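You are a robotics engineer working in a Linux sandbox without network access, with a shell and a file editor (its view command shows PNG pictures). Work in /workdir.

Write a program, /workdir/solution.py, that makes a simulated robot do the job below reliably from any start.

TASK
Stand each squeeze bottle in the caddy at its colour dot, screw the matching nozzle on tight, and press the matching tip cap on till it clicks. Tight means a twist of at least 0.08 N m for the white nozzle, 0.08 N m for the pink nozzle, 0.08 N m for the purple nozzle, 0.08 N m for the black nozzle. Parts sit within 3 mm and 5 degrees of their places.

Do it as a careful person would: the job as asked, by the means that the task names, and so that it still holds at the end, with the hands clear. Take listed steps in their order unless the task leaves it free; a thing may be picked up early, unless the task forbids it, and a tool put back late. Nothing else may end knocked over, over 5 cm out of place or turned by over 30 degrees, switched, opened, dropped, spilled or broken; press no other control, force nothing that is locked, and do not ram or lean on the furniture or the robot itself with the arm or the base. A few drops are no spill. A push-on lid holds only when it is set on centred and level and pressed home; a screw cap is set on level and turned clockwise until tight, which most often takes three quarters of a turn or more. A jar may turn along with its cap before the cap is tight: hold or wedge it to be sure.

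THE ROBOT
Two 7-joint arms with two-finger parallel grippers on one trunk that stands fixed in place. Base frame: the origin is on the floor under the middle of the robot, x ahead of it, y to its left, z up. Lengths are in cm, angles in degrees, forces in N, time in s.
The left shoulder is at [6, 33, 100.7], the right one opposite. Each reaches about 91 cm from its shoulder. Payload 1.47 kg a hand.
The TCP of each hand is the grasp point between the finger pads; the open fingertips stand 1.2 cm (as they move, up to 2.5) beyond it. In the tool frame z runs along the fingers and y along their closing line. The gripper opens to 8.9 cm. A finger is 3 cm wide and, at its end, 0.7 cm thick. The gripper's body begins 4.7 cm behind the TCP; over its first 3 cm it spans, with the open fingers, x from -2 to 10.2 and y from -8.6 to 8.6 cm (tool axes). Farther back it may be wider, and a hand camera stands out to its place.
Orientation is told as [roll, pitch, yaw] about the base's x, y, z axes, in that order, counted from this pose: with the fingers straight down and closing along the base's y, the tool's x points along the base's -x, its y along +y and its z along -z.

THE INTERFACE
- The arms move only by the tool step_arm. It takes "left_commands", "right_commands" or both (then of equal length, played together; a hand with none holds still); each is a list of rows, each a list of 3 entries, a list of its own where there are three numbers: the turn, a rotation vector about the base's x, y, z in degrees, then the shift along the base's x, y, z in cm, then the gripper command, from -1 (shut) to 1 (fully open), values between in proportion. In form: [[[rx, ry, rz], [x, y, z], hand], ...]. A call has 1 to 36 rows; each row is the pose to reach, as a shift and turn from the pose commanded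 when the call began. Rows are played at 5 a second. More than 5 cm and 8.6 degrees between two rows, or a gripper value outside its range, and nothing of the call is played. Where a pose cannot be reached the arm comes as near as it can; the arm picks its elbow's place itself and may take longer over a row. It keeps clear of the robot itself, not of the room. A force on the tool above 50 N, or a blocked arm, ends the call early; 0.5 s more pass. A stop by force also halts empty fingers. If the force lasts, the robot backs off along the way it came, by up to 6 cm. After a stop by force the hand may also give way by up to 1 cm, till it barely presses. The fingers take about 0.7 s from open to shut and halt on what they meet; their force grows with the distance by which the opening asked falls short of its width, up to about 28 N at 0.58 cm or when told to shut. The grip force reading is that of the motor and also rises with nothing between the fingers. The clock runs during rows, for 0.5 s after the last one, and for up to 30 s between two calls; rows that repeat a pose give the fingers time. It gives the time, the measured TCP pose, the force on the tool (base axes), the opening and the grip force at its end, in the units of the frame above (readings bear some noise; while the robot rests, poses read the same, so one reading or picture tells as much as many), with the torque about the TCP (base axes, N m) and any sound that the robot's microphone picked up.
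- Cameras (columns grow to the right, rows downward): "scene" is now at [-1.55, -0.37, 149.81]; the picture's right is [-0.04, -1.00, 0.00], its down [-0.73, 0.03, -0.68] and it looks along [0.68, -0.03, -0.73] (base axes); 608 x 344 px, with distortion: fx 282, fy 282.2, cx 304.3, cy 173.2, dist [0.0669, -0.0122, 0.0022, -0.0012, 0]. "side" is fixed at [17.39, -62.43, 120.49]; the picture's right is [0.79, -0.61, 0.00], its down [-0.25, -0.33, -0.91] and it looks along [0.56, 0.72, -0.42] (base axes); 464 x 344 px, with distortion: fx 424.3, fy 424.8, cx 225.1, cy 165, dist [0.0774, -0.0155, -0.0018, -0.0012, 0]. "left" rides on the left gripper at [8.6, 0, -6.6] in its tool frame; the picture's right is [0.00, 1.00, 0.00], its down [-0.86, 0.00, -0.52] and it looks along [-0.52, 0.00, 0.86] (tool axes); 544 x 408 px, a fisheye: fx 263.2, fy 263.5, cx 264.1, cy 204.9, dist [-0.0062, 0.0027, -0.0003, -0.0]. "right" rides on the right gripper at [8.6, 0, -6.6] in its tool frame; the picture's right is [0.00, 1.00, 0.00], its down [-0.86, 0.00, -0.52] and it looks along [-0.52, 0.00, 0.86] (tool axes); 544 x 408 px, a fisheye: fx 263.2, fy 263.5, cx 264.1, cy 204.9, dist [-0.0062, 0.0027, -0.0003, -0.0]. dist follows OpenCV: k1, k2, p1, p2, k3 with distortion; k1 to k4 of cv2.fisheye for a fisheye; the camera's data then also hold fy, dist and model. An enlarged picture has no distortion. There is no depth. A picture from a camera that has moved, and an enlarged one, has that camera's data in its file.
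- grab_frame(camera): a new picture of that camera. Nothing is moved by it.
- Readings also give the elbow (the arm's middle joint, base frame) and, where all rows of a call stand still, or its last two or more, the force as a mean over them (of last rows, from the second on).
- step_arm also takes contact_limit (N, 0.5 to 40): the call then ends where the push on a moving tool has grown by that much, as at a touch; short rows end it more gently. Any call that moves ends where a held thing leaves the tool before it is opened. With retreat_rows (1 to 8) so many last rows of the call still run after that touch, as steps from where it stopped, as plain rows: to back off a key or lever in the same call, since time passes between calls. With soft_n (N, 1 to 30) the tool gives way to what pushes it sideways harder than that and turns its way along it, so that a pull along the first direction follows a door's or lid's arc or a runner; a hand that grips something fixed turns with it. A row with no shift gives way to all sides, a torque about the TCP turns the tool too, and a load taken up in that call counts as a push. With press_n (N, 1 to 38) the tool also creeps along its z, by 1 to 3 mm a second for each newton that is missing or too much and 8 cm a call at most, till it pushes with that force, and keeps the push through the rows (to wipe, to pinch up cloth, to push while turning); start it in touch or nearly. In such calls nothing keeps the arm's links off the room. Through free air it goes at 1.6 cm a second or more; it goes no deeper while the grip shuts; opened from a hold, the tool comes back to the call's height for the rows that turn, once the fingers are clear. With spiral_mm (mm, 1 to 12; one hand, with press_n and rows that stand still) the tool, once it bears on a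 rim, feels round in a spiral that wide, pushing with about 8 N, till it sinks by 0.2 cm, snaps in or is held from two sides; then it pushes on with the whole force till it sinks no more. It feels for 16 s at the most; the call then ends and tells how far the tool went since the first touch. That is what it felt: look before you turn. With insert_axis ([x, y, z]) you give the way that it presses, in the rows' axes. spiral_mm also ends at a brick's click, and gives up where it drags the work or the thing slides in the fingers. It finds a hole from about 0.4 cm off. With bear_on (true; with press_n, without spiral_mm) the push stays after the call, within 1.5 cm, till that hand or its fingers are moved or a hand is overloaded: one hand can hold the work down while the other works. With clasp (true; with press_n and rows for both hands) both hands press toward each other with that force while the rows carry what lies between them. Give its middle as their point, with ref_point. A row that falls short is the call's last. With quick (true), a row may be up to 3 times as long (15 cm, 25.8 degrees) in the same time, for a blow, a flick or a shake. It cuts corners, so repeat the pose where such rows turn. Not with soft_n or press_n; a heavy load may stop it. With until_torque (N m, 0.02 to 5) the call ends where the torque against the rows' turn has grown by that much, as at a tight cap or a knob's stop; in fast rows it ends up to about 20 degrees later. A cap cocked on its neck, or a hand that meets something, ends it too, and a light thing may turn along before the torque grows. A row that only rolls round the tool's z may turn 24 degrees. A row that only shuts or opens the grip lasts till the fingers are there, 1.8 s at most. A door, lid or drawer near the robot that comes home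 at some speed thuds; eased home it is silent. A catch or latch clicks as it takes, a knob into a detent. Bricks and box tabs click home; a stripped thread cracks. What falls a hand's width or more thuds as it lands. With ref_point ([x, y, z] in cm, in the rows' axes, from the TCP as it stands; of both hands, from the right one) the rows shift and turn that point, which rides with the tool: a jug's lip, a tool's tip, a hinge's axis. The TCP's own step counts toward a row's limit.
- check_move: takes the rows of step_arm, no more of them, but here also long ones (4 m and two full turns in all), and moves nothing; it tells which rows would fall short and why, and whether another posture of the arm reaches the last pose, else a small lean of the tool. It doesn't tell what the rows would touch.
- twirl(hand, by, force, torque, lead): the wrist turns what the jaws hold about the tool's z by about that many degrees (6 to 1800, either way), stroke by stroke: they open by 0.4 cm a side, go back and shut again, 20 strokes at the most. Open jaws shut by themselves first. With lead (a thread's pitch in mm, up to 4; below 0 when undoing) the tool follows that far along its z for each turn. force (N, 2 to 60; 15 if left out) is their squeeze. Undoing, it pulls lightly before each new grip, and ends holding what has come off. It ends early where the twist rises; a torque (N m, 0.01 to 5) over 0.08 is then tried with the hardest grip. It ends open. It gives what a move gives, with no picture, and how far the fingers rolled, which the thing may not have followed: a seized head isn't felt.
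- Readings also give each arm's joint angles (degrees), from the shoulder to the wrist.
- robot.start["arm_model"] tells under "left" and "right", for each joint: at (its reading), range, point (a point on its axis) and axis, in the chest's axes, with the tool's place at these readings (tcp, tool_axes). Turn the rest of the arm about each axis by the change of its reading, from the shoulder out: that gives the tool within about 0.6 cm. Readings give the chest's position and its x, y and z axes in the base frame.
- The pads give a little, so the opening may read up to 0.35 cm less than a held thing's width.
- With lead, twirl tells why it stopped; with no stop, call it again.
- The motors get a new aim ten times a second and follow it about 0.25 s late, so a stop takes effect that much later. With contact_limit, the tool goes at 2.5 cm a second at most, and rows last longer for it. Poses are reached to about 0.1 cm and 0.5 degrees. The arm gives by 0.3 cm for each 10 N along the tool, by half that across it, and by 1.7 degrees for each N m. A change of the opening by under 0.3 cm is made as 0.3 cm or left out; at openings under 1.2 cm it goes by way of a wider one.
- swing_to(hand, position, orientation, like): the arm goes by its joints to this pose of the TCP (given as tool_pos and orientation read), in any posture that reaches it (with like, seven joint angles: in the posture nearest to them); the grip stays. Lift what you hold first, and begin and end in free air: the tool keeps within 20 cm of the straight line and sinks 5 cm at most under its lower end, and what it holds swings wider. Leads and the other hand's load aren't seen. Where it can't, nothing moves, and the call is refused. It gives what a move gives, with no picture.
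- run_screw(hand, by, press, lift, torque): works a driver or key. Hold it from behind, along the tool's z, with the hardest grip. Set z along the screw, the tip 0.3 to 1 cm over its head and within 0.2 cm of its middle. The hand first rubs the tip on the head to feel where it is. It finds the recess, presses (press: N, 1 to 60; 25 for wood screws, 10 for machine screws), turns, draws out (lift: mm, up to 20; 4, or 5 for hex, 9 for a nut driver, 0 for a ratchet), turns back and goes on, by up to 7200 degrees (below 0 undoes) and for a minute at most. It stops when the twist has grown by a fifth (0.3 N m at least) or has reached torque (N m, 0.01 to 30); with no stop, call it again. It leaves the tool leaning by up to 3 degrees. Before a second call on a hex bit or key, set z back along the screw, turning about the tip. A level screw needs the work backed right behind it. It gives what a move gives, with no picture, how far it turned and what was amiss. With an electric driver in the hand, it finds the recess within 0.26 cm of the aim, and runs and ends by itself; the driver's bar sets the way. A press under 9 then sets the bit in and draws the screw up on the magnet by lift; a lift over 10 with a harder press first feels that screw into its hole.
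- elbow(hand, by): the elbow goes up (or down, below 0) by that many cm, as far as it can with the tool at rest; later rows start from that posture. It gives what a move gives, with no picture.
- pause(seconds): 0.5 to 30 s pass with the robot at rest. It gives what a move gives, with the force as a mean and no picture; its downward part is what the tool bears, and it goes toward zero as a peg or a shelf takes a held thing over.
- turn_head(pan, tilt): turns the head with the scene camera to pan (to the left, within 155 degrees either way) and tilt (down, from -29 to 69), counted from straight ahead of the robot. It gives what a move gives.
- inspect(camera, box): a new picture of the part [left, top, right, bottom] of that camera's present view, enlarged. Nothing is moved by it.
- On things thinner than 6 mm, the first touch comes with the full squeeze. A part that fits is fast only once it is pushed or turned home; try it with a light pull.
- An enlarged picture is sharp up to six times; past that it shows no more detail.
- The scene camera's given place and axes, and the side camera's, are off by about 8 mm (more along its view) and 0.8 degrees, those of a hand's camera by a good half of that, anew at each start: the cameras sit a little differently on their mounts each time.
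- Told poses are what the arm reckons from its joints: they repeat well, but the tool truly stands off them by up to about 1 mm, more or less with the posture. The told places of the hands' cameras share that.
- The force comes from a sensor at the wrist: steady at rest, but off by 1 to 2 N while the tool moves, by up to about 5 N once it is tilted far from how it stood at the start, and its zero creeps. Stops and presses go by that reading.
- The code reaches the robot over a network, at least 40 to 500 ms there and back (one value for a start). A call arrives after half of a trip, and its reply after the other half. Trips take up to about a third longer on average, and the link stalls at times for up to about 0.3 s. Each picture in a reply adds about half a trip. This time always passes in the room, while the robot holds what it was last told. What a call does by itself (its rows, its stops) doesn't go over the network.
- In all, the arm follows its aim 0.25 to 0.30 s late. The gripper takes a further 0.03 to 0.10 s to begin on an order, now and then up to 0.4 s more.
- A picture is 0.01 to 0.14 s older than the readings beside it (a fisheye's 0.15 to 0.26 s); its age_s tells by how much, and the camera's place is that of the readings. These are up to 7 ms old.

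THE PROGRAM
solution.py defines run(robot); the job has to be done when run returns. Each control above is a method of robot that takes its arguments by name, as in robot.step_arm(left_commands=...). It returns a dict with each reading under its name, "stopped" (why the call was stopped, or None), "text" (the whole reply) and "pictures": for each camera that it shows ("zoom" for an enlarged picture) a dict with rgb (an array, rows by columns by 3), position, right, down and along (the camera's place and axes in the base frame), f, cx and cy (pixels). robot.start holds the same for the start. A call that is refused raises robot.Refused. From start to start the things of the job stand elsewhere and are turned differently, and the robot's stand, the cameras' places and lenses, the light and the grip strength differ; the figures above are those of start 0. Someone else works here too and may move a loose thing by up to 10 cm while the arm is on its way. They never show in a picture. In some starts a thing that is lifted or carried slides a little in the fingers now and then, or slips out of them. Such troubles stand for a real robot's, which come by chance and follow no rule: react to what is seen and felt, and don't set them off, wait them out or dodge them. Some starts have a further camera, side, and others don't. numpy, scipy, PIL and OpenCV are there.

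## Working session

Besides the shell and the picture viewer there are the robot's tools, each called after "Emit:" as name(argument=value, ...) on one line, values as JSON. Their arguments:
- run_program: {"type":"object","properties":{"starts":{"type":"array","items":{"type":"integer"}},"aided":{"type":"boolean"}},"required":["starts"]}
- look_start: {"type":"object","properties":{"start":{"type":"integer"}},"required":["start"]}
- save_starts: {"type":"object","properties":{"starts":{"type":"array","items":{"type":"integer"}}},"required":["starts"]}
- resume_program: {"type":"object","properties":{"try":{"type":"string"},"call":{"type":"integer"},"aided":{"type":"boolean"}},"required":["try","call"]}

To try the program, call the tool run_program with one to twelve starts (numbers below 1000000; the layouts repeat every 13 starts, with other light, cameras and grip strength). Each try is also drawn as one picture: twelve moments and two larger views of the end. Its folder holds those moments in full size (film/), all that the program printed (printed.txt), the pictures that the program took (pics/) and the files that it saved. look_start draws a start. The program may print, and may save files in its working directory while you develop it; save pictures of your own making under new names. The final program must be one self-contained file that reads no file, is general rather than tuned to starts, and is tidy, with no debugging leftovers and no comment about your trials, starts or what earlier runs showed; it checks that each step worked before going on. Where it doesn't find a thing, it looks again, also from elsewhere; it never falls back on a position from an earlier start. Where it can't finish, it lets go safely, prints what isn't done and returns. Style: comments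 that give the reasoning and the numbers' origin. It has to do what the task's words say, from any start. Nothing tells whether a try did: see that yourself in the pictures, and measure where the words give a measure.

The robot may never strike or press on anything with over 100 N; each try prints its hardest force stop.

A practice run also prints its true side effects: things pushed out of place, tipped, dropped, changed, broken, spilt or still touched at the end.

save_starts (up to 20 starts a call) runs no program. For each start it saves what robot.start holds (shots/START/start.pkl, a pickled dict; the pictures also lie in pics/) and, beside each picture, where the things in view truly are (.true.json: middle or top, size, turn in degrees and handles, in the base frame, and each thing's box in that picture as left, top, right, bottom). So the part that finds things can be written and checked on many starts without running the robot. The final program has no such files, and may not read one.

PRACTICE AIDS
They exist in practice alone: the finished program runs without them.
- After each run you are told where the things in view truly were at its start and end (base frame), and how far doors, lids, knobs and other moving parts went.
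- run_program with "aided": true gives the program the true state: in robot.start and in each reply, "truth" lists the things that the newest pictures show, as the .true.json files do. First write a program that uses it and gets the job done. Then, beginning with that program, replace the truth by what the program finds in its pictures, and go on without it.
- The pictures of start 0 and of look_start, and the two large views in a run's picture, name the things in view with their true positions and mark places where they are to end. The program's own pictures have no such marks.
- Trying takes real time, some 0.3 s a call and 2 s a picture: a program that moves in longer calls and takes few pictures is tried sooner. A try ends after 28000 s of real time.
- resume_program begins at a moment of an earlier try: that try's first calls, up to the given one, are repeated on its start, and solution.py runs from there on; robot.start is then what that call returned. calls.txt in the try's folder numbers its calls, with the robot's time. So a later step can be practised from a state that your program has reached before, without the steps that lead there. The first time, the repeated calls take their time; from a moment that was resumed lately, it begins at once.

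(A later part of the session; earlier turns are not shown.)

```bash
cd /workdir && cat src/f_move.py
```

```text
# ---------------------------------------------------------------- planning motions

class Room:
    """How near an arm comes to things, with its jaws at some opening and perhaps a part (kind, pose in the tool
    frame) in them."""

    def __init__(self, kin, blocks, opening, held=None, other=None):
        self.kin, self.blocks, self.other = kin, np.array(blocks), other
        self.hand = hand_balls(opening)
        if held is not None:
            kind, at = held
            r = kind.radius * 1.1
            axis = apply(at, np.linspace(r * 0.7, kind.length - r * 0.4, 4)[:, None] * UP)
            self.hand = np.vstack([self.hand, np.column_stack([axis, np.full(4, r)])])

    def gap(self, centres, radii):
        gap = clearance(centres, radii, self.blocks)
        if self.other is not None:
            apart = np.linalg.norm(centres[..., None, :] - self.other[0], axis=-1) - self.other[1]
            gap = np.minimum(gap, (apart.min(-1) - radii).min(-1) - 2)
        return gap

    def hand_gap(self, T):
        return self.gap(apply(T, self.hand[:, :3]), self.hand[:, 3])

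    def arm_gap(self, q):
        return self.gap(*self.kin.balls(q)[:2]) - 1.2       # the links' places are known only to about a centimetre

    def whole_gap(self, q):
        _, _, R, tcp = self.kin.balls(q)
        hand = np.einsum("nij,mj->nmi", R, self.hand[:, :3]) + tcp[:, None]
        return np.minimum(self.arm_gap(q), self.gap(hand, self.hand[:, 3]))

    def strain(self, q):
        """A posture's cost: near a joint's limit, near things, with the elbow nearly straight or swung far out."""
        q = np.atleast_2d(q)
        return (1.5 * (20 - self.kin.slack(q)).clip(0) + 8 * (3 - self.arm_gap(q)).clip(0) + (50 - q[:, 3]).clip(0)
                + 0.1 * np.abs(q[:, 2]))

    def through(self, q, poses):
        """The highest strain on straight moves from posture q through these poses; infinite if they cannot be made."""
        passed = [q]
        for T in poses:
            passed.append(self.kin.follow(passed[-1], T))
            if passed[-1] is None:
                return math.inf
        passed = np.array(passed)
        return self.strain(passed).max() if self.arm_gap(passed).min() > 0 else math.inf

    def stances(self, poses):
        """(cost, posture) pairs at the first pose from which straight moves lead through the others."""
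        if min(self.hand_gap(T) for T in poses) < 0 or not len(self.kin.postures(poses[-1])):
            return []
        q, found = self.kin.postures(poses[0]), []
        q = q[self.arm_gap(q) > 0] if len(q) else q
        q = q[np.argsort(self.strain(q))] if len(q) else q
        for _ in range(12):
            if len(q):
                found.append((self.through(q[0], poses[1:]), q[0]))
                q = q[np.abs(q - q[0]).max(1) > 18]
        return sorted((f for f in found if f[0] < math.inf), key=lambda f: f[0])

    def along(self, start, poses, stances):
        """Postures from `start` to one of the stances that keep the tool on these poses: the shortest way through
        all postures of all the poses, so that the elbow and the wrist may change sides on the way."""
        layers = [start[None]]
        ends = np.minimum(self.whole_gap(np.array([start, stances[0][1]])) - 0.1, 0.7)
        for T in poses:
            margin = min([0.7] + [e for e, P in zip(ends, (poses[0], poses[-1])) if math.dist(T[:3, 3], P[:3, 3]) < 5])
            q = self.kin.postures(T)
            if not len(q) or self.hand_gap(T) < margin:
                return None
            layers.append(q[self.arm_gap(q) > min(margin, 0.3)])
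        layers.append(np.array([q for _, q in stances]))
        nodes, layer = np.vstack(layers), np.repeat(range(len(layers)), [len(q) for q in layers])
        a, b = spatial.cKDTree(nodes).query_pairs(24, p=np.inf, output_type="ndarray").T
        keep = np.abs(layer[a] - layer[b]) < 2
        a, b, toll = a[keep], b[keep], 1 + self.strain(nodes) / 25
        lengths = (np.linalg.norm(nodes[a] - nodes[b], axis=1) + 0.01) * (toll[a] + toll[b]) / 2
        graph = sparse.csr_matrix((lengths, (a, b)), shape=(len(nodes),) * 2)
        far, previous = sparse.csgraph.dijkstra(graph, directed=False, indices=0, return_predecessors=True)
        total = far[-len(stances):] + 8 * np.array([cost for cost, _ in stances])
        if not np.isfinite(total.min()):
            return None
        way = [len(nodes) - len(stances) + total.argmin()]
        while way[-1]:
            way.append(previous[way[-1]])
        return nodes[way[::-1]]

    def hops(self, way, stray):
        """Cut a way into swings that are clear, and short enough for the tool to stray little from a straight line."""
        gaps, hops, i = self.whole_gap(way), [], 0
        while i < len(way) - 1:
            for j in range(len(way) - 1, i, -1):
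                if np.abs(way[j] - way[i]).max() < 45:
                    q = np.linspace(way[i], way[j], 12)
                    tcp = self.kin.links(q)[3]
                    off = tcp - np.linspace(tcp[0], tcp[-1], 12)
                    straight = np.linalg.norm(off, axis=1).max() < stray and off[:, 2].min() > -2
                    if straight and self.whole_gap(q).min() > min(1.5 if j > i + 1 else 0.3, gaps[i] - 0.15, gaps[j] - 0.15):
                        break
            else:
                return None
            hops.append(way[j])
            i = j
        return hops

    def route(self, start, goal, stances, carrying):
        """Swings from posture `start` to a stance at the pose `goal`. A part is carried as low as can be, so that it
        does not fall far if it slips."""
        here = self.kin.tool_pose(start)
        x, y, z, w = Rotation.from_matrix(goal[:3, :3] @ here[:3, :3].T).as_quat()
        twist = wrap(2 * math.degrees(math.atan2(z, w)))
        level = turned(goal, -twist * UP, goal[:3, 3])
        for rise, back in ((0, 0), (3, 0), (6, 0), (4, 6), (10, 3), (16, 6), (24, 6)):
            for turn in (twist, twist - math.copysign(360, twist)):
                size = max(math.dist(here[:3, 3], goal[:3, 3]) / 3, abs(turn) / 12, np.linalg.norm(rotvec(level[:3, :3] @ here[:3, :3].T)) / 10)
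                poses = [between(here, level, s) for s in np.linspace(0, 1, int(size) + 2)]
                poses = [turned(T, UP * turn * s, T[:3, 3]) for T, s in zip(poses, np.linspace(0, 1, len(poses)))]
                lifts = np.linspace(0, 1, rise // 3 + 1)[:-1]
                aside = np.array([-back, 0, rise])
                poses = ([shifted(here, aside * s) for s in lifts] + [shifted(T, aside) for T in poses]
                         + [shifted(goal, aside * s) for s in lifts[::-1]])
                way = self.along(start, poses, stances)
                hops = None if way is None else self.hops(way, 2.5 if carrying else 7)
                if hops is not None:
                    return hops
        for _, q in stances * (not carrying):
            way = np.linspace(start, q, 25)
            hops = self.hops(way, 7) if self.whole_gap(way)[3:-3].min() > 1.5 else None
            if hops is not None:
                return hops
        return None


# ---------------------------------------------------------------- grasps

HOVER = 6.0             # over a part, high enough for the open fingers to clear it and the camera to see it
ABOVE = 4.0             # over its place, where the held part clears the pocket, the neck or the tip by 1.5 cm or more
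STAND_BACK = 10.0       # from there, the camera sees that place beyond the fingertips

# Along a part's axis: the middle of what the pads grip, and how low the fingers may reach and still clear the caddy,
# the bottle's shoulder or the nozzle's skirt when the part is in place.
GRIP_AT = {BOTTLE: (4.5, 3.5), NOZZLE: (0.72, -0.45), CAP: (0.75, -0.35)}
# How high each part's base ends over the base of the one under it (for a nozzle: when set on, before it is turned).
SEAT = {BOTTLE: 0.0, NOZZLE: 7.2, CAP: 2.38}


def pinch(kind, foot, az, lean):
    """The tool at an upright part, the fingers' lower corner at the height of `foot` and just past the axis."""
    R = tool_axes(az, lean)
    return pose(R, foot + heading(az) * min(0.3, 0.06 * lean - 1.5) - R @ [-1.5, 0, tip_reach(2 * kind.radius)])


def straddle(kind, T, opening, lean, roll, reverse):
    """The tool at a lying part, the fingertips just off the table; None if the pads would hold too little of it."""
    base, az = T[:3, 3], azimuth(T[:3, 2])
    axis, tip = heading(az), tip_reach(2 * kind.radius)
    R, down = rot(axis * roll) @ tool_axes(az + 180 * reverse, lean), rot(axis * roll) @ -UP
    corners = np.array([(x, y * (opening / 2 + 0.35), tip - 0.36) for x in (-1.21, 1.21) for y in (-1, 1)]) @ R.T
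    floor = TABLE + 0.36 + (0.8 if kind is BOTTLE else 0.14)
    tcp = base + down * (floor - base[2] - corners[:, 2].min()) / down[2]
    s = np.arange(-6, 6, 0.05)
    x, _, z = ((base + s[:, None] * axis - tcp) @ R).T
    padded = s[(np.abs(x) < 1.4) & (z < tip - 0.3) & (z > tip - 3.2)]
    if len(padded) * 0.05 < 1.5:
        return None
    middle, low = GRIP_AT[kind]
    return pose(R, tcp + axis * max(middle - padded.mean(), low + 0.36 - (corners @ axis).min()))


def grasps(kind, T):
    """Ways to take a part that rests at T, as (cost, tool pose, opening, direct). A direct one leaves the tool
    leaning, with its camera on top, when the part is upright; any other serves to move the part on the table."""
    found = []
    for extra, spare in ((0, 1.4), (12, 0.7)):
        opening = 2 * kind.radius + spare
        if is_upright(T):
            square = kind is BOTTLE
            for az in azimuth(T[:3, 0]) + np.arange(0, 360, 90) if square else range(-105, 106, 15):
                for lean, low in itertools.product((0, 25, 38, 48, 58, 68), (3.5, 4.4) if square else (0.02,)):
                    cost = extra + 0.4 * abs(lean - 48) + 8 * (low > 4) + 0.05 * abs(wrap(az))
                    found.append((cost, pinch(kind, np.r_[T[:2, 3], TABLE + low], az, lean), opening, lean > 30))
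        else:
            for lean, roll, reverse in itertools.product((-30, -20, -12, 0, 15, 30, 45), (0, -8, 8, -16, 16), (0, 1)):
                tool = straddle(kind, T, opening, lean, roll, reverse) if kind is not BOTTLE or not roll else None
                if tool is not None:
                    cost = extra + 2.5 * abs(roll) + (1.0 if kind is CAP else 0.15) * abs(lean)
                    found.append((cost, tool, opening, lean <= 0 and not reverse))
    return sorted(found, key=lambda g: g[0])


def approach(tool):
    """The poses on the way to setting a part down: standing back to look, above the place, and at it."""
    back = shifted(tool, UP * 1.5 - tool[:3, 2] * STAND_BACK)
    above = shifted(tool, UP * ABOVE)
    return [back, between(back, above, 0.5), above, tool]


class Planner:
    """Chooses the arm, the grasp and the postures for a part's way from the table to its place."""

    def __init__(self, scene, kins):
        self.scene, self.kins = scene, kins

    def goal(self, kind, colour):
        """The part's pose in its place."""
        under = self.scene.built[colour][-1][1] if kind.level else self.scene.seat(colour)
        return pose(self.scene.caddy[:3, :3], under[:3, 3] + UP * SEAT[kind])

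    def placings(self, hand, kind, colour, grip):
        """For a part held at `grip` (its pose in the tool frame): (cost, the part's pose in its place, stances)."""
        goal, found = self.goal(kind, colour), []
        room = Room(self.kins[hand], self.scene.blocks(), 2 * kind.radius + 0.8)
        room.blocks = np.array(self.scene.blocks(without=colour))
        tool = goal @ np.linalg.inv(grip)
        square = azimuth(goal[:3, 1]) - azimuth(np.cross(UP, tool[:3, 1]))
        for az in (0, -90, 90) if kind is BOTTLE else range(-75, 76, 15):
            at = turned(goal, UP * (round(square / 90) * 90 + az if kind is BOTTLE else square + az), goal[:3, 3])
            stances = room.stances(approach(at @ np.linalg.inv(grip)))
            if stances:
                found.append((stances[0][0] + 0.15 * abs(az), at, stances))
        return sorted(found, key=lambda f: f[0])

    def picking(self, hand, T, kind, tool, opening, blocks):
        return Room(self.kins[hand], blocks, opening).stances([shifted(tool, UP * HOVER), shifted(tool, UP * 2), tool])

    def direct(self, kind, colour, T, blocks, at_work):
        """The cheapest (cost, hand, tool pose, opening, stances) for taking the part at T straight to its place."""
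        best, placed = (math.inf,), {}
        for cost, tool, opening, direct in grasps(kind, T):
            for hand in self.kins if direct and cost < best[0] else ():
                stances = self.picking(hand, T, kind, tool, opening, blocks)
                if stances:
                    grip = np.linalg.inv(tool) @ T
                    key = hand, round(grip[2, 2], 2)
                    if key not in placed:
                        placed[key] = self.placings(hand, kind, colour, grip)
                    if placed[key]:
                        total = cost + stances[0][0] + placed[key][0][0] + 8 * (hand != at_work)
                        best = min(best, (total, hand, tool, opening, stances), key=lambda plan: plan[0])
        return best

    def clearings(self, kind, T, blocks):
        """Free places on the table for a part, best first: in the middle of both arms' reach, and with room around."""
        scene = self.scene
        x, y = np.meshgrid(np.arange(scene.front + 7, 68, 1.5), np.arange(-24, min(scene.left - 8, 24), 1.5))
        spots = np.column_stack([x.ravel(), y.ravel(), np.full(x.size, TABLE + 0.5)])
        around = [b for b in blocks if b[6] > TABLE + 0.5]
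        free = clearance(spots[:, None], np.array([kind.length / 2]), around)
        cost = 0.25 * np.hypot(spots[:, 0] - 60, spots[:, 1] - scene.caddy[1, 3] / 3) - free.clip(max=5)
        chosen = []
        for i in np.argsort(cost):
            if free[i] > 1.5 and len(chosen) < 5 and all(math.dist(spots[i], other) > 5 for other in chosen):
                chosen.append(spots[i])
        return chosen

    def detour(self, kind, colour, T, blocks):
        """For a part with no direct way: (hand, tool pose, opening, stances, a pose on the table that has one)."""
        picks = []
        for cost, tool, opening, _ in grasps(kind, T):
            for hand in self.kins if len(picks) < 30 else ():
                stances = self.picking(hand, T, kind, tool, opening, blocks)
                picks += [(cost + stance[0], hand, tool, opening, stances) for stance in stances[:1]]
        picks.sort(key=lambda pick: pick[0])
        upright = is_upright(T)
        turns = [0] if upright and kind is not BOTTLE else [0, -25, 25, 45] if upright else [180, 140, -140, 90, -90, 0]
        for spot, az in itertools.product(self.clearings(kind, T, blocks) if picks else (), turns):
            rest = kind.resting(spot, az, upright)
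            if self.direct(kind, colour, rest, blocks, None)[0] < 90:
                for _, hand, tool, opening, stances in picks[:8]:
                    if self.settings(hand, kind, rest, np.linalg.inv(tool) @ T, opening, blocks):
                        return hand, tool, opening, stances, rest
        return None

    def settings(self, hand, kind, rest, grip, opening, blocks):
        """Ways to put a held part down at `rest`, or turned where that looks the same: (cost, its pose, stances)."""
        found = []
        for az in range(0, 360, 90 if kind is BOTTLE else 30) if is_upright(rest) else [0]:
            at = turned(rest, UP * az, rest[:3, 3])
            stances = self.picking(hand, at, kind, at @ np.linalg.inv(grip), opening, blocks)
            found += [(stance[0], at, stances) for stance in stances[:1]]
        return sorted(found, key=lambda f: f[0])

    def strokes(self, colour, foot, at_work):
        """The best (hand, lean, azimuth, sweep, stances) for turning a nozzle clockwise, stroke by stroke."""
        best = (math.inf,)
        options = [(0.8 * (70 - sweep) + 0.5 * abs(lean - 48) + 8 * (hand != at_work), hand, lean, az, sweep) for hand in self.kins
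                   for lean in (36, 48, 60) for az in range(-45, 91, 15) for sweep in (70, 55, 40, 25)]
        for cost, hand, lean, az, sweep in sorted(options):
            if cost < best[0]:
                poses = [pinch(NOZZLE, foot - UP * 0.4, az - a, lean) for a in np.linspace(0, sweep, 6)]
                stances = self.stroke_room(hand, colour).stances([shifted(poses[0], UP * HOVER), *poses])
                if stances and cost + stances[0][0] < best[0]:
                    best = (cost + stances[0][0], hand, lean, az, sweep, stances)
        return best[1:]

    def stroke_room(self, hand, colour):
        return Room(self.kins[hand], self.scene.blocks(without=colour), 3.6)
```

```bash
cd /workdir && cat lib.py t9.py t10.py t8.py src/x_dev.py
```

```text
import pickle, glob, json, time, sys
from PIL import Image
for f in sorted(glob.glob('/workdir/src/[a-v]_*.py')): exec(compile(open(f).read(),f,'exec'))
np.set_printoptions(precision=2,suppress=True,linewidth=170)
import dev
def told(p): return pose(np.array([p['right'],p['down'],p['along']]).T,p['position'])
def draw(view,items,s=1,gamma=1.0):
    im=(255*(view.rgb/255)**gamma).astype(np.uint8); im=cv2.resize(im,None,fx=s,fy=s,interpolation=cv2.INTER_CUBIC)
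    for T,shape,screens,*col in items:
        p,n=outline(view,T,shape,screens); uv=view.project(apply(T,p))
        for u,v in ((uv+.5)*s-.5).round().astype(int): im[v:v+1+(s>1),u:u+1+(s>1)]=col[0] if col else (0,255,0)
    return im
def sheet(ims,out,cols=3,texts=None,size=None):
    if size: ims=[cv2.resize(i,(size,size*i.shape[0]//i.shape[1]),interpolation=cv2.INTER_AREA) for i in ims]
    h=max(i.shape[0] for i in ims); w=max(i.shape[1] for i in ims)
    M=np.zeros((h*-(-len(ims)//cols),w*min(cols,len(ims)),3),np.uint8)
    for k,i in enumerate(ims):
        y,x=k//cols*h,k%cols*w; M[y:y+i.shape[0],x:x+i.shape[1]]=i
        if texts: cv2.putText(M,texts[k],(x+3,y+13),0,0.42,(255,255,0),1,cv2.LINE_AA)
    Image.fromarray(M).save(out)
from scipy import optimize
def outline_idx(view,T,shape,screens=(),step=5):
    out=[];base=np.r_[0,np.cumsum([len(p.points) for p in shape])]; A=[];B=[];S=[];Nn=[]
    for k,piece in enumerate(shape):
        uv=view.project(apply(T,piece.points)); loop=cv2.convexHull(uv.astype(np.float32),returnPoints=False)[:,0]
        sides=uv[np.roll(loop,-1)]-uv[loop]; ends=np.r_[0,np.cumsum(np.linalg.norm(sides,axis=1))]
        s=np.arange(step/2,ends[-1],step); i=np.searchsorted(ends,s)-1
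        A+=[base[k]+loop[i]];B+=[base[k]+np.roll(loop,-1)[i]];S+=[(s-ends[i])/(ends[i+1]-ends[i])];Nn+=[unit(sides[i])[:,::-1]*[1,-1]]
    A,B,S,Nn=np.concatenate(A),np.concatenate(B),np.concatenate(S)[:,None],np.vstack(Nn)
    P=np.vstack([p.points for p in shape]); world=apply(T,P[A]*(1-S)+P[B]*S); seen=view.shows(view.project(world))
    for at,pieces in [(T,shape),*screens]:
        back=np.linalg.inv(at); eye,there=apply(back,view.eye),apply(back,world)
        for piece in pieces: seen[seen]=~piece.hides(eye,there[seen])
    return A[seen],B[seen],S[seen],Nn[seen]
def bundle(build,g,sig,obs,Ts,tsig,slacks=(8,6,4,3,2,2,1.5,1.5)):
    """obs: (pose index, view, arg, screens); build(g,arg)->list of point arrays"""
    g=np.array(g,float); g0=g.copy(); ng=len(g); Ts=list(Ts); sig=np.array(sig,float)
    for slack in slacks:
        H=np.diag(np.r_[1/sig**2,np.tile(1/np.array(tsig,float)**2,len(Ts))]); b=np.zeros(len(H)); b[:ng]=(g0-g)/sig**2; ws=[];rs=[]
        for k,view,arg,screens in obs:
            T=Ts[k]; A,B,S,Nn=outline_idx(view,T,[Piece(p) for p in build(g,arg)],screens)
            def uvs(g,T):
                P=np.vstack(build(g,arg)); return view.project(apply(T,P[A]*(1-S)+P[B]*S))
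            uv=uvs(g,T); J=[np.sum((uvs(g+d,T)-uv)*Nn,1)*1e3 for d in np.eye(ng)*1e-3]
            J+=[np.sum((uvs(g,shifted(turned(T,d[3:],T[:3,3]),d[:3]))-uv)*Nn,1)*1e3 for d in np.eye(6)*1e-3]
            J=np.array(J).T; clear,where=edges_across(view,uv,Nn,int(3*slack)+2)
            W=clear*np.exp(-.5*(where/slack)**2); w=W.max(1); m=where[np.arange(len(J)),W.argmax(1)]
            ix=np.r_[np.arange(ng),ng+6*k+np.arange(6)]; H[np.ix_(ix,ix)]+=(J.T*w)@J; b[ix]+=J.T@(w*m); ws+=[w];rs+=[m]
        x=np.linalg.solve(H,b); g+=x[:ng]
        Ts=[shifted(turned(T,d[3:],T[:3,3]),d[:3]) for T,d in zip(Ts,x[ng:].reshape(-1,6))]
        w=np.concatenate(ws);r=np.concatenate(rs)
    print('score',w.mean().round(3),'rms',np.sqrt((w*r*r).sum()/w.sum()).round(2))
    return g,np.sqrt(np.diag(np.linalg.inv(H)))[:ng],Ts
exec(open('lib.py').read())
def layout(s):
    th={}
    for f in glob.glob(f'shots/{s}/pics/*.true.json'):
        for t in json.load(open(f))['things']: th.setdefault(t['name'],[]).append(t)
    return th
def park_pose(h):
    s=1 if h=='left' else -1; return pose(tool_axes(20*s,15),[33,48*s,110])
def sim(s,seed):
    rng=np.random.default_rng(seed); st=pickle.load(open(f'shots/{s}/start.pkl','rb')); th=layout(s)
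    kins={h:Kinematics(st,h) for h in ('right','left')}; sc=Scene(); cup=max(th['green dosing cup'],key=lambda t:t['centre'][1])['centre']
    sc.front=cup[0]-6.2; sc.left=cup[1]+52.3; c=th['bottle caddy'][0]; sc.caddy=pose(rot(UP*c['yaw']),[*c['centre'][:2],74]); sc.pocket=dict(zip(COLOURS,range(4)))
    fixed=[region(cup[0]-2.5,cup[0]+2.5,-90,cup[1]+2.5,78.7),region(cup[0]+4.5,cup[0]+11,-90,cup[1]-1,78.7),region(cup[0]+13,cup[0]+36,-90,cup[1]-.5,78.7)]
    parts={}
    for k,n in ((BOTTLE,'squeeze bottle'),(NOZZLE,'nozzle'),(CAP,'tip cap')):
        for col in COLOURS:
            t=th[f'{col} {n}'][0]; parts[k,col]=k.resting(t['centre'],t['yaw']+180*rng.integers(2)*(t['tilt']>45),t['tilt']<45)
    def refresh():
        sc.bottles={c:T for (k,c),T in parts.items() if k is BOTTLE}
        sc.litter=fixed+[block(shifted(T,T[:3,:3]@k.middle),(k.length/2 if not is_upright(T) else k.radius)+.3,k.radius+.3,74+(3.6 if k is NOZZLE else 1.7),.6) for (k,c),T in parts.items() if k is not BOTTLE]
    P=Planner(sc,kins); refresh(); q={h:Room(kins[h],sc.blocks(),8.9).stances([park_pose(h)])[0][1] for h in kins}; log=[]; at='right'
    def go(h,goal,stances,opening,blocks,held=None):
        t=time.time(); room=Room(kins[h],blocks,opening,held); hops=room.route(q[h],goal,stances,held is not None)
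        if hops is None: q[h]=stances[0][1]; return 'NOROUTE'
        tcp=kins[h].links(np.array(hops))[3]; z0=max(kins[h].links(q[h])[3][0,2],goal[2,3]); q[h]=hops[-1]
        return f'{len(hops)}'+(f'^{tcp[:,2].max()-z0:.0f}' if held and tcp[:,2].max()-z0>1.5 else '')
    def use(h):
        nonlocal at
        if h!=at:
            r=go(at,park_pose(at),Room(kins[at],sc.blocks(),8.9).stances([park_pose(at)]),5,sc.blocks()); at=h
            if r=='NOROUTE': log.append('NOPARK')
    for k in (BOTTLE,NOZZLE,CAP):
        todo=list(COLOURS); n=0
        while todo and n<9:
            n+=1; refresh(); t=time.time(); bl={c:sc.blocks(near=apply(parts[k,c],k.middle)) for c in todo}
            plans={c:P.direct(k,c,parts[k,c],bl[c],at) for c in todo}; c=min(todo,key=lambda c:plans[c][0]); T=parts[k,c]
            if plans[c][0]<math.inf:
                cost,h,tool,op,stn=plans[c]; use(h); r1=go(h,shifted(tool,UP*HOVER),stn,op,sc.blocks()); grip=np.linalg.inv(tool)@T
                del parts[k,c]; refresh(); q[h]=kins[h].follow(q[h],shifted(tool,UP*3)); pl=P.placings(h,k,c,grip)
                for _,goal,stn in pl[:3]:
                    q0=q[h]; ps=approach(goal@np.linalg.inv(grip)); r2=go(h,ps[0],stn,2*k.radius,sc.blocks(),(k,grip))
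                    if r2!='NOROUTE': break
                    q[h]=q0
                for T2 in ps[1:3]: q[h]=kins[h].follow(q[h],T2) if r2!='NOROUTE' else q[h]
                sc.built[c].append((k,goal)); todo.remove(c); lam=math.degrees(math.acos(-grip[2,2]))
                log.append(f'{c[:2]}{k.name[0]}:{h[0]}{cost:.0f}/l{lam:.0f}/{r1},{r2}'+('n' if op<2*k.radius+1 else ''))
                if k is NOZZLE:
                    r=P.strokes(c,goal[:3,3]+UP*.1,h)
                    if not r: log.append('NOSTROKE')
                    else:
                        h,lean,az,sw,stn=r; use(h); log.append(f'[{h[0]} l{lean} {az}>{sw} {go(h,shifted(pinch(NOZZLE,goal[:3,3]-UP*.3,az,lean),UP*HOVER),stn,3.6,sc.blocks())}]')
                    sc.built[c][-1]=(k,shifted(goal,-UP*.75))
            else:
                for c in todo:
                    r=P.detour(k,c,parts[k,c],bl[c])
                    if r: break
                if not r: log.append(f'STUCK {k.name} {todo}'); break
                h,tool,op,stn,rest=r; use(h); r1=go(h,shifted(tool,UP*HOVER),stn,op,sc.blocks()); grip=np.linalg.inv(tool)@parts[k,c]; q[h]=kins[h].follow(q[h],shifted(tool,UP*3))
                _,rest,stn=P.settings(h,k,rest,grip,op,bl[c])[0]
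                r2=go(h,shifted(rest@np.linalg.inv(grip),UP*HOVER),stn,2*k.radius,bl[c],(k,grip)); parts[k,c]=rest
                log.append(f'MOVE {c[:2]}{k.name[0]}:{h[0]}/{r1},{r2}/{time.time()-t:.0f}s')
    return log
if __name__=='__main__':
    for s in map(int,sys.argv[2:]):
        t=time.time(); log=sim(s,int(sys.argv[1])); print(s,f'{time.time()-t:.0f}s',' '.join(log),flush=True)
src=open('t9.py').read().split("if __name__")[0]; exec(src)
orig=Room.route
def dbg(self,start,goal,stances,carrying):
    r=orig(self,start,goal,stances,carrying)
    if r is None:
        here=self.kin.tool_pose(start); print('NOROUTE carrying',carrying,'start',start.round(),here[:3,3],self.whole_gap(start[None]),'goal',goal[:3,3],self.hand_gap(goal),[(round(c),q.round().astype(int).tolist()) for c,q in stances[:4]])
        oa,oh=self.along,self.hops; out=[]
        def al(s,poses,st):
            w=oa(s,poses,st); out.append('way' if w is not None else 'unreach' if min(len(self.kin.postures(T)) for T in poses)==0 else 'hand' if min(self.hand_gap(T) for T in poses)<.7 else 'graph'); return w
        self.along=al; orig(self,start,goal,stances,carrying); print('   ',out)
    return r
Room.route=dbg
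for s in map(int,sys.argv[1:]): print(s); sim(s,0)
exec(open('lib.py').read())
mounts=pickle.load(open('mounts.pkl','rb')); ims=[]
def drawscene(sc,s=1.5):
    v=sc.view; im=draw(v,[(sc.caddy,CADDY_MARKS,())]+[(T,BOTTLE.shape,()) for T in sc.bottles.values()],s=s)
    for x,y,a,hx,hy,r,top in sc.litter+[region(sc.front,85,-30,sc.left,0)]:
        P=apply(pose(rot(UP*a),[x,y,74]),[(hx,hy,0),(-hx,hy,0),(-hx,-hy,0),(hx,-hy,0)])
        cv2.polylines(im,[(v.project(P)*s).astype(np.int32)],True,(0,255,255) if top<76 else (0,0,255) if top<78 else (255,0,0),1)
    return im
if __name__=='__main__':
  for s in range(6):
    d=pickle.load(open(f'runs/013_start{s}/data.pkl','rb'))
    sh=[x for x in d['shots'] if x['tag']=='survey'][0]; v=View(sh['pic'],sh['T']@mounts[(f'013_start{s}','right')])
    wood=np.median(v.rgb[200:330,200:400].reshape(-1,3),0)
    blind=grown(silhouette(v,sh['T'],finger_shape(8.88)+knuckles(8.88)),3)
    sc=Scene(); t=time.time(); sc.update(v,wood,blind); tr={t['name']:t for t in sh['truth']}
    print(s,'%.1fs'%(time.time()-t),sc.front,sc.left,sc.pocket,sc.caddy[:2,3]-tr['bottle caddy']['centre'][:2])
    for c in COLOURS:
        t=tr.get(c+' squeeze bottle'); T=sc.bottles.get(c)
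        print('   ',c,None if T is None else (T[:2,3]-t['centre'][:2],round(wrap(azimuth(T[:3,0])-t['yaw'],90),1)),[round(recognise(v,tints(v.smooth,wood)[c],BOTTLE,T[:3,3]+UP*4)[0],2)] if T is not None else '',end=' ')
        print()
    ims.append(drawscene(sc,1))
  sheet(ims,'v/m.png',3)
import pickle, time
np.set_printoptions(precision=2,suppress=True,linewidth=170)
START0=pickle.load(open('/workdir/shots/0/start.pkl','rb'))
class World:
    def __init__(self,front=47,left=22,card=88):
        self.blocks={'table':(front+50,left-100,0,50,100,0,74),'counter':(front+46,left+52,0,50,50,0,91.3)}
        self.card=card
    def clearance(self,c,r,skip=()):
        best=(self.card-c[...,0])*0.966+(c[...,2]-74)*0.259-r
        for name,(x,y,yaw,hx,hy,rho,top) in self.blocks.items():
            if name in skip: continue
            u=heading(yaw); dx,dy=c[...,0]-x,c[...,1]-y
            a=np.abs(dx*u[0]+dy*u[1])-hx+rho; b=np.abs(dy*u[0]-dx*u[1])-hy+rho
            d=np.hypot(np.maximum(a,0),np.maximum(b,0))+np.minimum(np.maximum(a,b),0)-rho; dz=c[...,2]-top
            best=np.minimum(best,np.hypot(np.maximum(d,0),np.maximum(dz,0))+np.minimum(np.maximum(d,dz),0)-r)
        return best.min(axis=-1)
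class Arm:
    def __init__(self, robot, hand, world):
        self.robot, self.hand, self.world = robot, hand, world
        self.kin = Kinematics(START0, hand)
        self.read(robot.start)
        self.grip = self.width/8.9*2-1 if robot.start[hand+'_gripper_force']<3 else -1
    def read(self, r):
        h=self.hand
        self.r=r
        self.T = pose(Rotation.from_euler('xyz', r[h+'_orientation'], degrees=True).as_matrix() @ DOWN, r[h+'_tool_pos'])
        self.q = np.array(r[h+'_joint angles']); self.width=r[h+'_grip_width']
        self.force=np.array(r.get(h+'_mean force', r[h+'_contact_force'])); self.torque=np.array(r[h+'_wrist_torque'])
        return r
    def show(self, tag='',*names):
        r=self.r;h=self.hand; z=self.T[:3,2]
        print(f"[{r['t']:.0f}] {tag} {h[0]} p{self.T[:3,3]} az{azimuth(self.T[:3,0]+z):.1f} ln{math.degrees(math.acos(-z[2])):.1f} w{self.width} gf{r[h+'_gripper_force']} F{self.force} M{self.torque} q{self.q.round(0).astype(int)}", [l[:150] for l in r['text'].split('\n') if not l.startswith(('left_','right_','chest','head','t:','right joints','left joints','stops so'))] or '')
        for n in names:
            t=truth(r,n)
            if t: print('      ',n,t['centre'],t['yaw'],t['tilt'],t['foot_top_z'],{k:v for k,v in t.items() if k not in ('name','centre','yaw','tilt','foot_top_z','size')} or '')
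    def rows(self, Ts, grips, **kw):
        rows=[[rotvec(T[:3,:3]@self.T[:3,:3].T).tolist(), (T[:3,3]-self.T[:3,3]).tolist(), float(g)] for T,g in zip(Ts,grips)]
        self.grip=grips[-1]
        return self.read(self.robot.step_arm(**{self.hand+'_commands':rows}, **kw))
    def line(self, T, width=None, step=2.0, turn=7.0, hold=0, **kw):
        g=self.grip if width is None else min(1,width/8.9*2-1)
        d=T[:3,3]-self.T[:3,3]; v=rotvec(T[:3,:3]@self.T[:3,:3].T)
        n=min(36-hold,max(1,math.ceil(max(np.linalg.norm(d)/step,np.linalg.norm(v)/turn))))
        Ts=[between(self.T,T,i/n) for i in range(1,n+1)]+[T]*hold
        return self.rows(Ts,[g]*len(Ts),**kw)
    def by(self,d,**kw): return self.line(shifted(self.T,np.array(d,float)),**kw)
    def arc(self,deg,c,step=6,dz=0,**kw):
        n=max(1,math.ceil(abs(deg)/step))
        return self.rows([shifted(turned(self.T,[0,0,deg*i/n],c),UP*dz*i/n) for i in range(1,n+1)],[self.grip]*n,**kw)
    def jaws(self,width,n=1):
        return self.rows([self.T]*n,[min(1,width/8.9*2-1)]*n)
    def clear(self,Q,skip=()):
        return self.world.clearance(*self.kin.balls(Q,hand_balls(self.width)),skip)
    def choose(self,Ts):
        Q=self.kin.postures(Ts[0]); Q=Q[self.clear(Q)>1]
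        _,e,_,_=self.kin.links(Q)
        cost=0.3*np.abs(Q-self.q).max(1)+np.abs(Q[:,2])*0.7+3*np.maximum(0,25-self.kin.slack(Q))
        for q in Q[np.argsort(cost)][:30]:
            p=q
            for T in Ts[1:]:
                p=self.kin.follow(p,T)
                if p is None: break
            else: return q
        raise Trouble('no posture')
    def free(self,a,b,margin):
        n=int(np.abs(b-a).max()/3)+2
        return self.clear(np.linspace(a,b,n)).min()>margin
    def travel(self,T,then=()):
        goal=self.choose([T,*then]); margin=min(4,self.clear(np.array([self.q,goal])).min()-0.3)
        way=[self.q,goal]
        if not self.free(self.q,goal,margin):
            rng=np.random.default_rng(0); best=None
            for i in range(300):
                up=np.array([0,-1,0,0,0,0,0])*rng.uniform(0,30)
                w=[self.q]+[np.clip(self.q+(goal-self.q)*s+up+rng.normal(0,3+i/15,7),self.kin.low+8,self.kin.high-8) for s in (0.15,0.85)]+[goal]
                if all(self.free(a,b,margin) for a,b in zip(w,w[1:])): best=w;break
            if best is None: raise Trouble('no way')
            way=best
        for a,b in zip(way,way[1:]):
            for n in range(math.ceil(np.abs(b-a).max()/50),12):
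                ok=True
                for i in range(n):
                    p=self.kin.links(np.linspace(a+(b-a)*i/n,a+(b-a)*(i+1)/n,12))[3]
                    if p[:,2].min()<min(p[0,2],p[-1,2])-3 or np.linalg.norm(p-np.linspace(p[0],p[-1],12),axis=1).max()>12: ok=False
                if ok: break
            for i in range(1,n+1):
                q=a+(b-a)*i/n; P=self.kin.tool_pose(q)
                o=Rotation.from_matrix(P[:3,:3]@DOWN.T).as_euler('xyz',degrees=True)
                self.read(self.robot.swing_to(hand=self.hand,position=P[:3,3].tolist(),orientation=o.tolist(),like=q.tolist()))
                if np.abs(self.q-q).max()>4 or self.r['stopped']: print('  planned',q); self.show('  hop off')
        self.show(f'travel({len(way)})')
    def zoom(self,box):
        return self.robot.inspect(camera=self.hand,box=[int(b) for b in box])['pictures']['zoom']
    def frame(self):
        return self.robot.grab_frame(camera=self.hand)['pictures'][self.hand]
def dproject(pic,X):
    X=np.asarray(X,float)-pic['position']
    x,y,z=X@pic['right'],X@pic['down'],X@pic['along']
    if pic.get('model')=='fisheye':
        r=np.hypot(x,y)+1e-9; th=np.arctan2(r,z); k=pic['dist']
        s=th*(1+k[0]*th**2+k[1]*th**4+k[2]*th**6+k[3]*th**8)/r
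        return np.stack([pic['cx']+pic['f']*x*s,pic['cy']+pic['fy']*y*s],-1)
    return np.stack([pic['cx']+pic['f']*x/z,pic['cy']+pic.get('fy',pic['f'])*y/z],-1)
def zoom_at(arm,X,half):
    p=dict(START0['pictures'][arm.hand]); R=arm.T[:3,:3]
    p.update(position=arm.T[:3,3]+R@[8.6,0,-6.6],right=R[:,1],down=R@[-.857,0,-.516],along=R@[-.516,0,.857])
    u,v=dproject(p,X); u=np.clip(u,half,544-half); v=np.clip(v,half,408-half)
    return arm.zoom([u-half,v-half,u+half,v+half])
def other_zoom(robot,cam,X,half):
    p=START0['pictures'][cam]; u,v=dproject(p,X); H,W=p['rgb'].shape[:2]
    u=np.clip(u,half,W-half); v=np.clip(v,half*.75,H-half*.75)
    return robot.inspect(camera=cam,box=[int(u-half),int(v-half*.75),int(u+half),int(v+half*.75)])
def truth(r,name):
    for t in r.get('truth') or []:
        if t['name']==name: return t
def pinch(point,az,lean,w):
    R=tool_axes(az,lean); return pose(R,np.array(point)-R@[-1.5,0,tip_reach(w)])
def pocket(i,c=(80,0),yaw=-82):
    return np.r_[c,0]+heading(yaw)*(-9+6*i)+heading(yaw+90)*0.75
```

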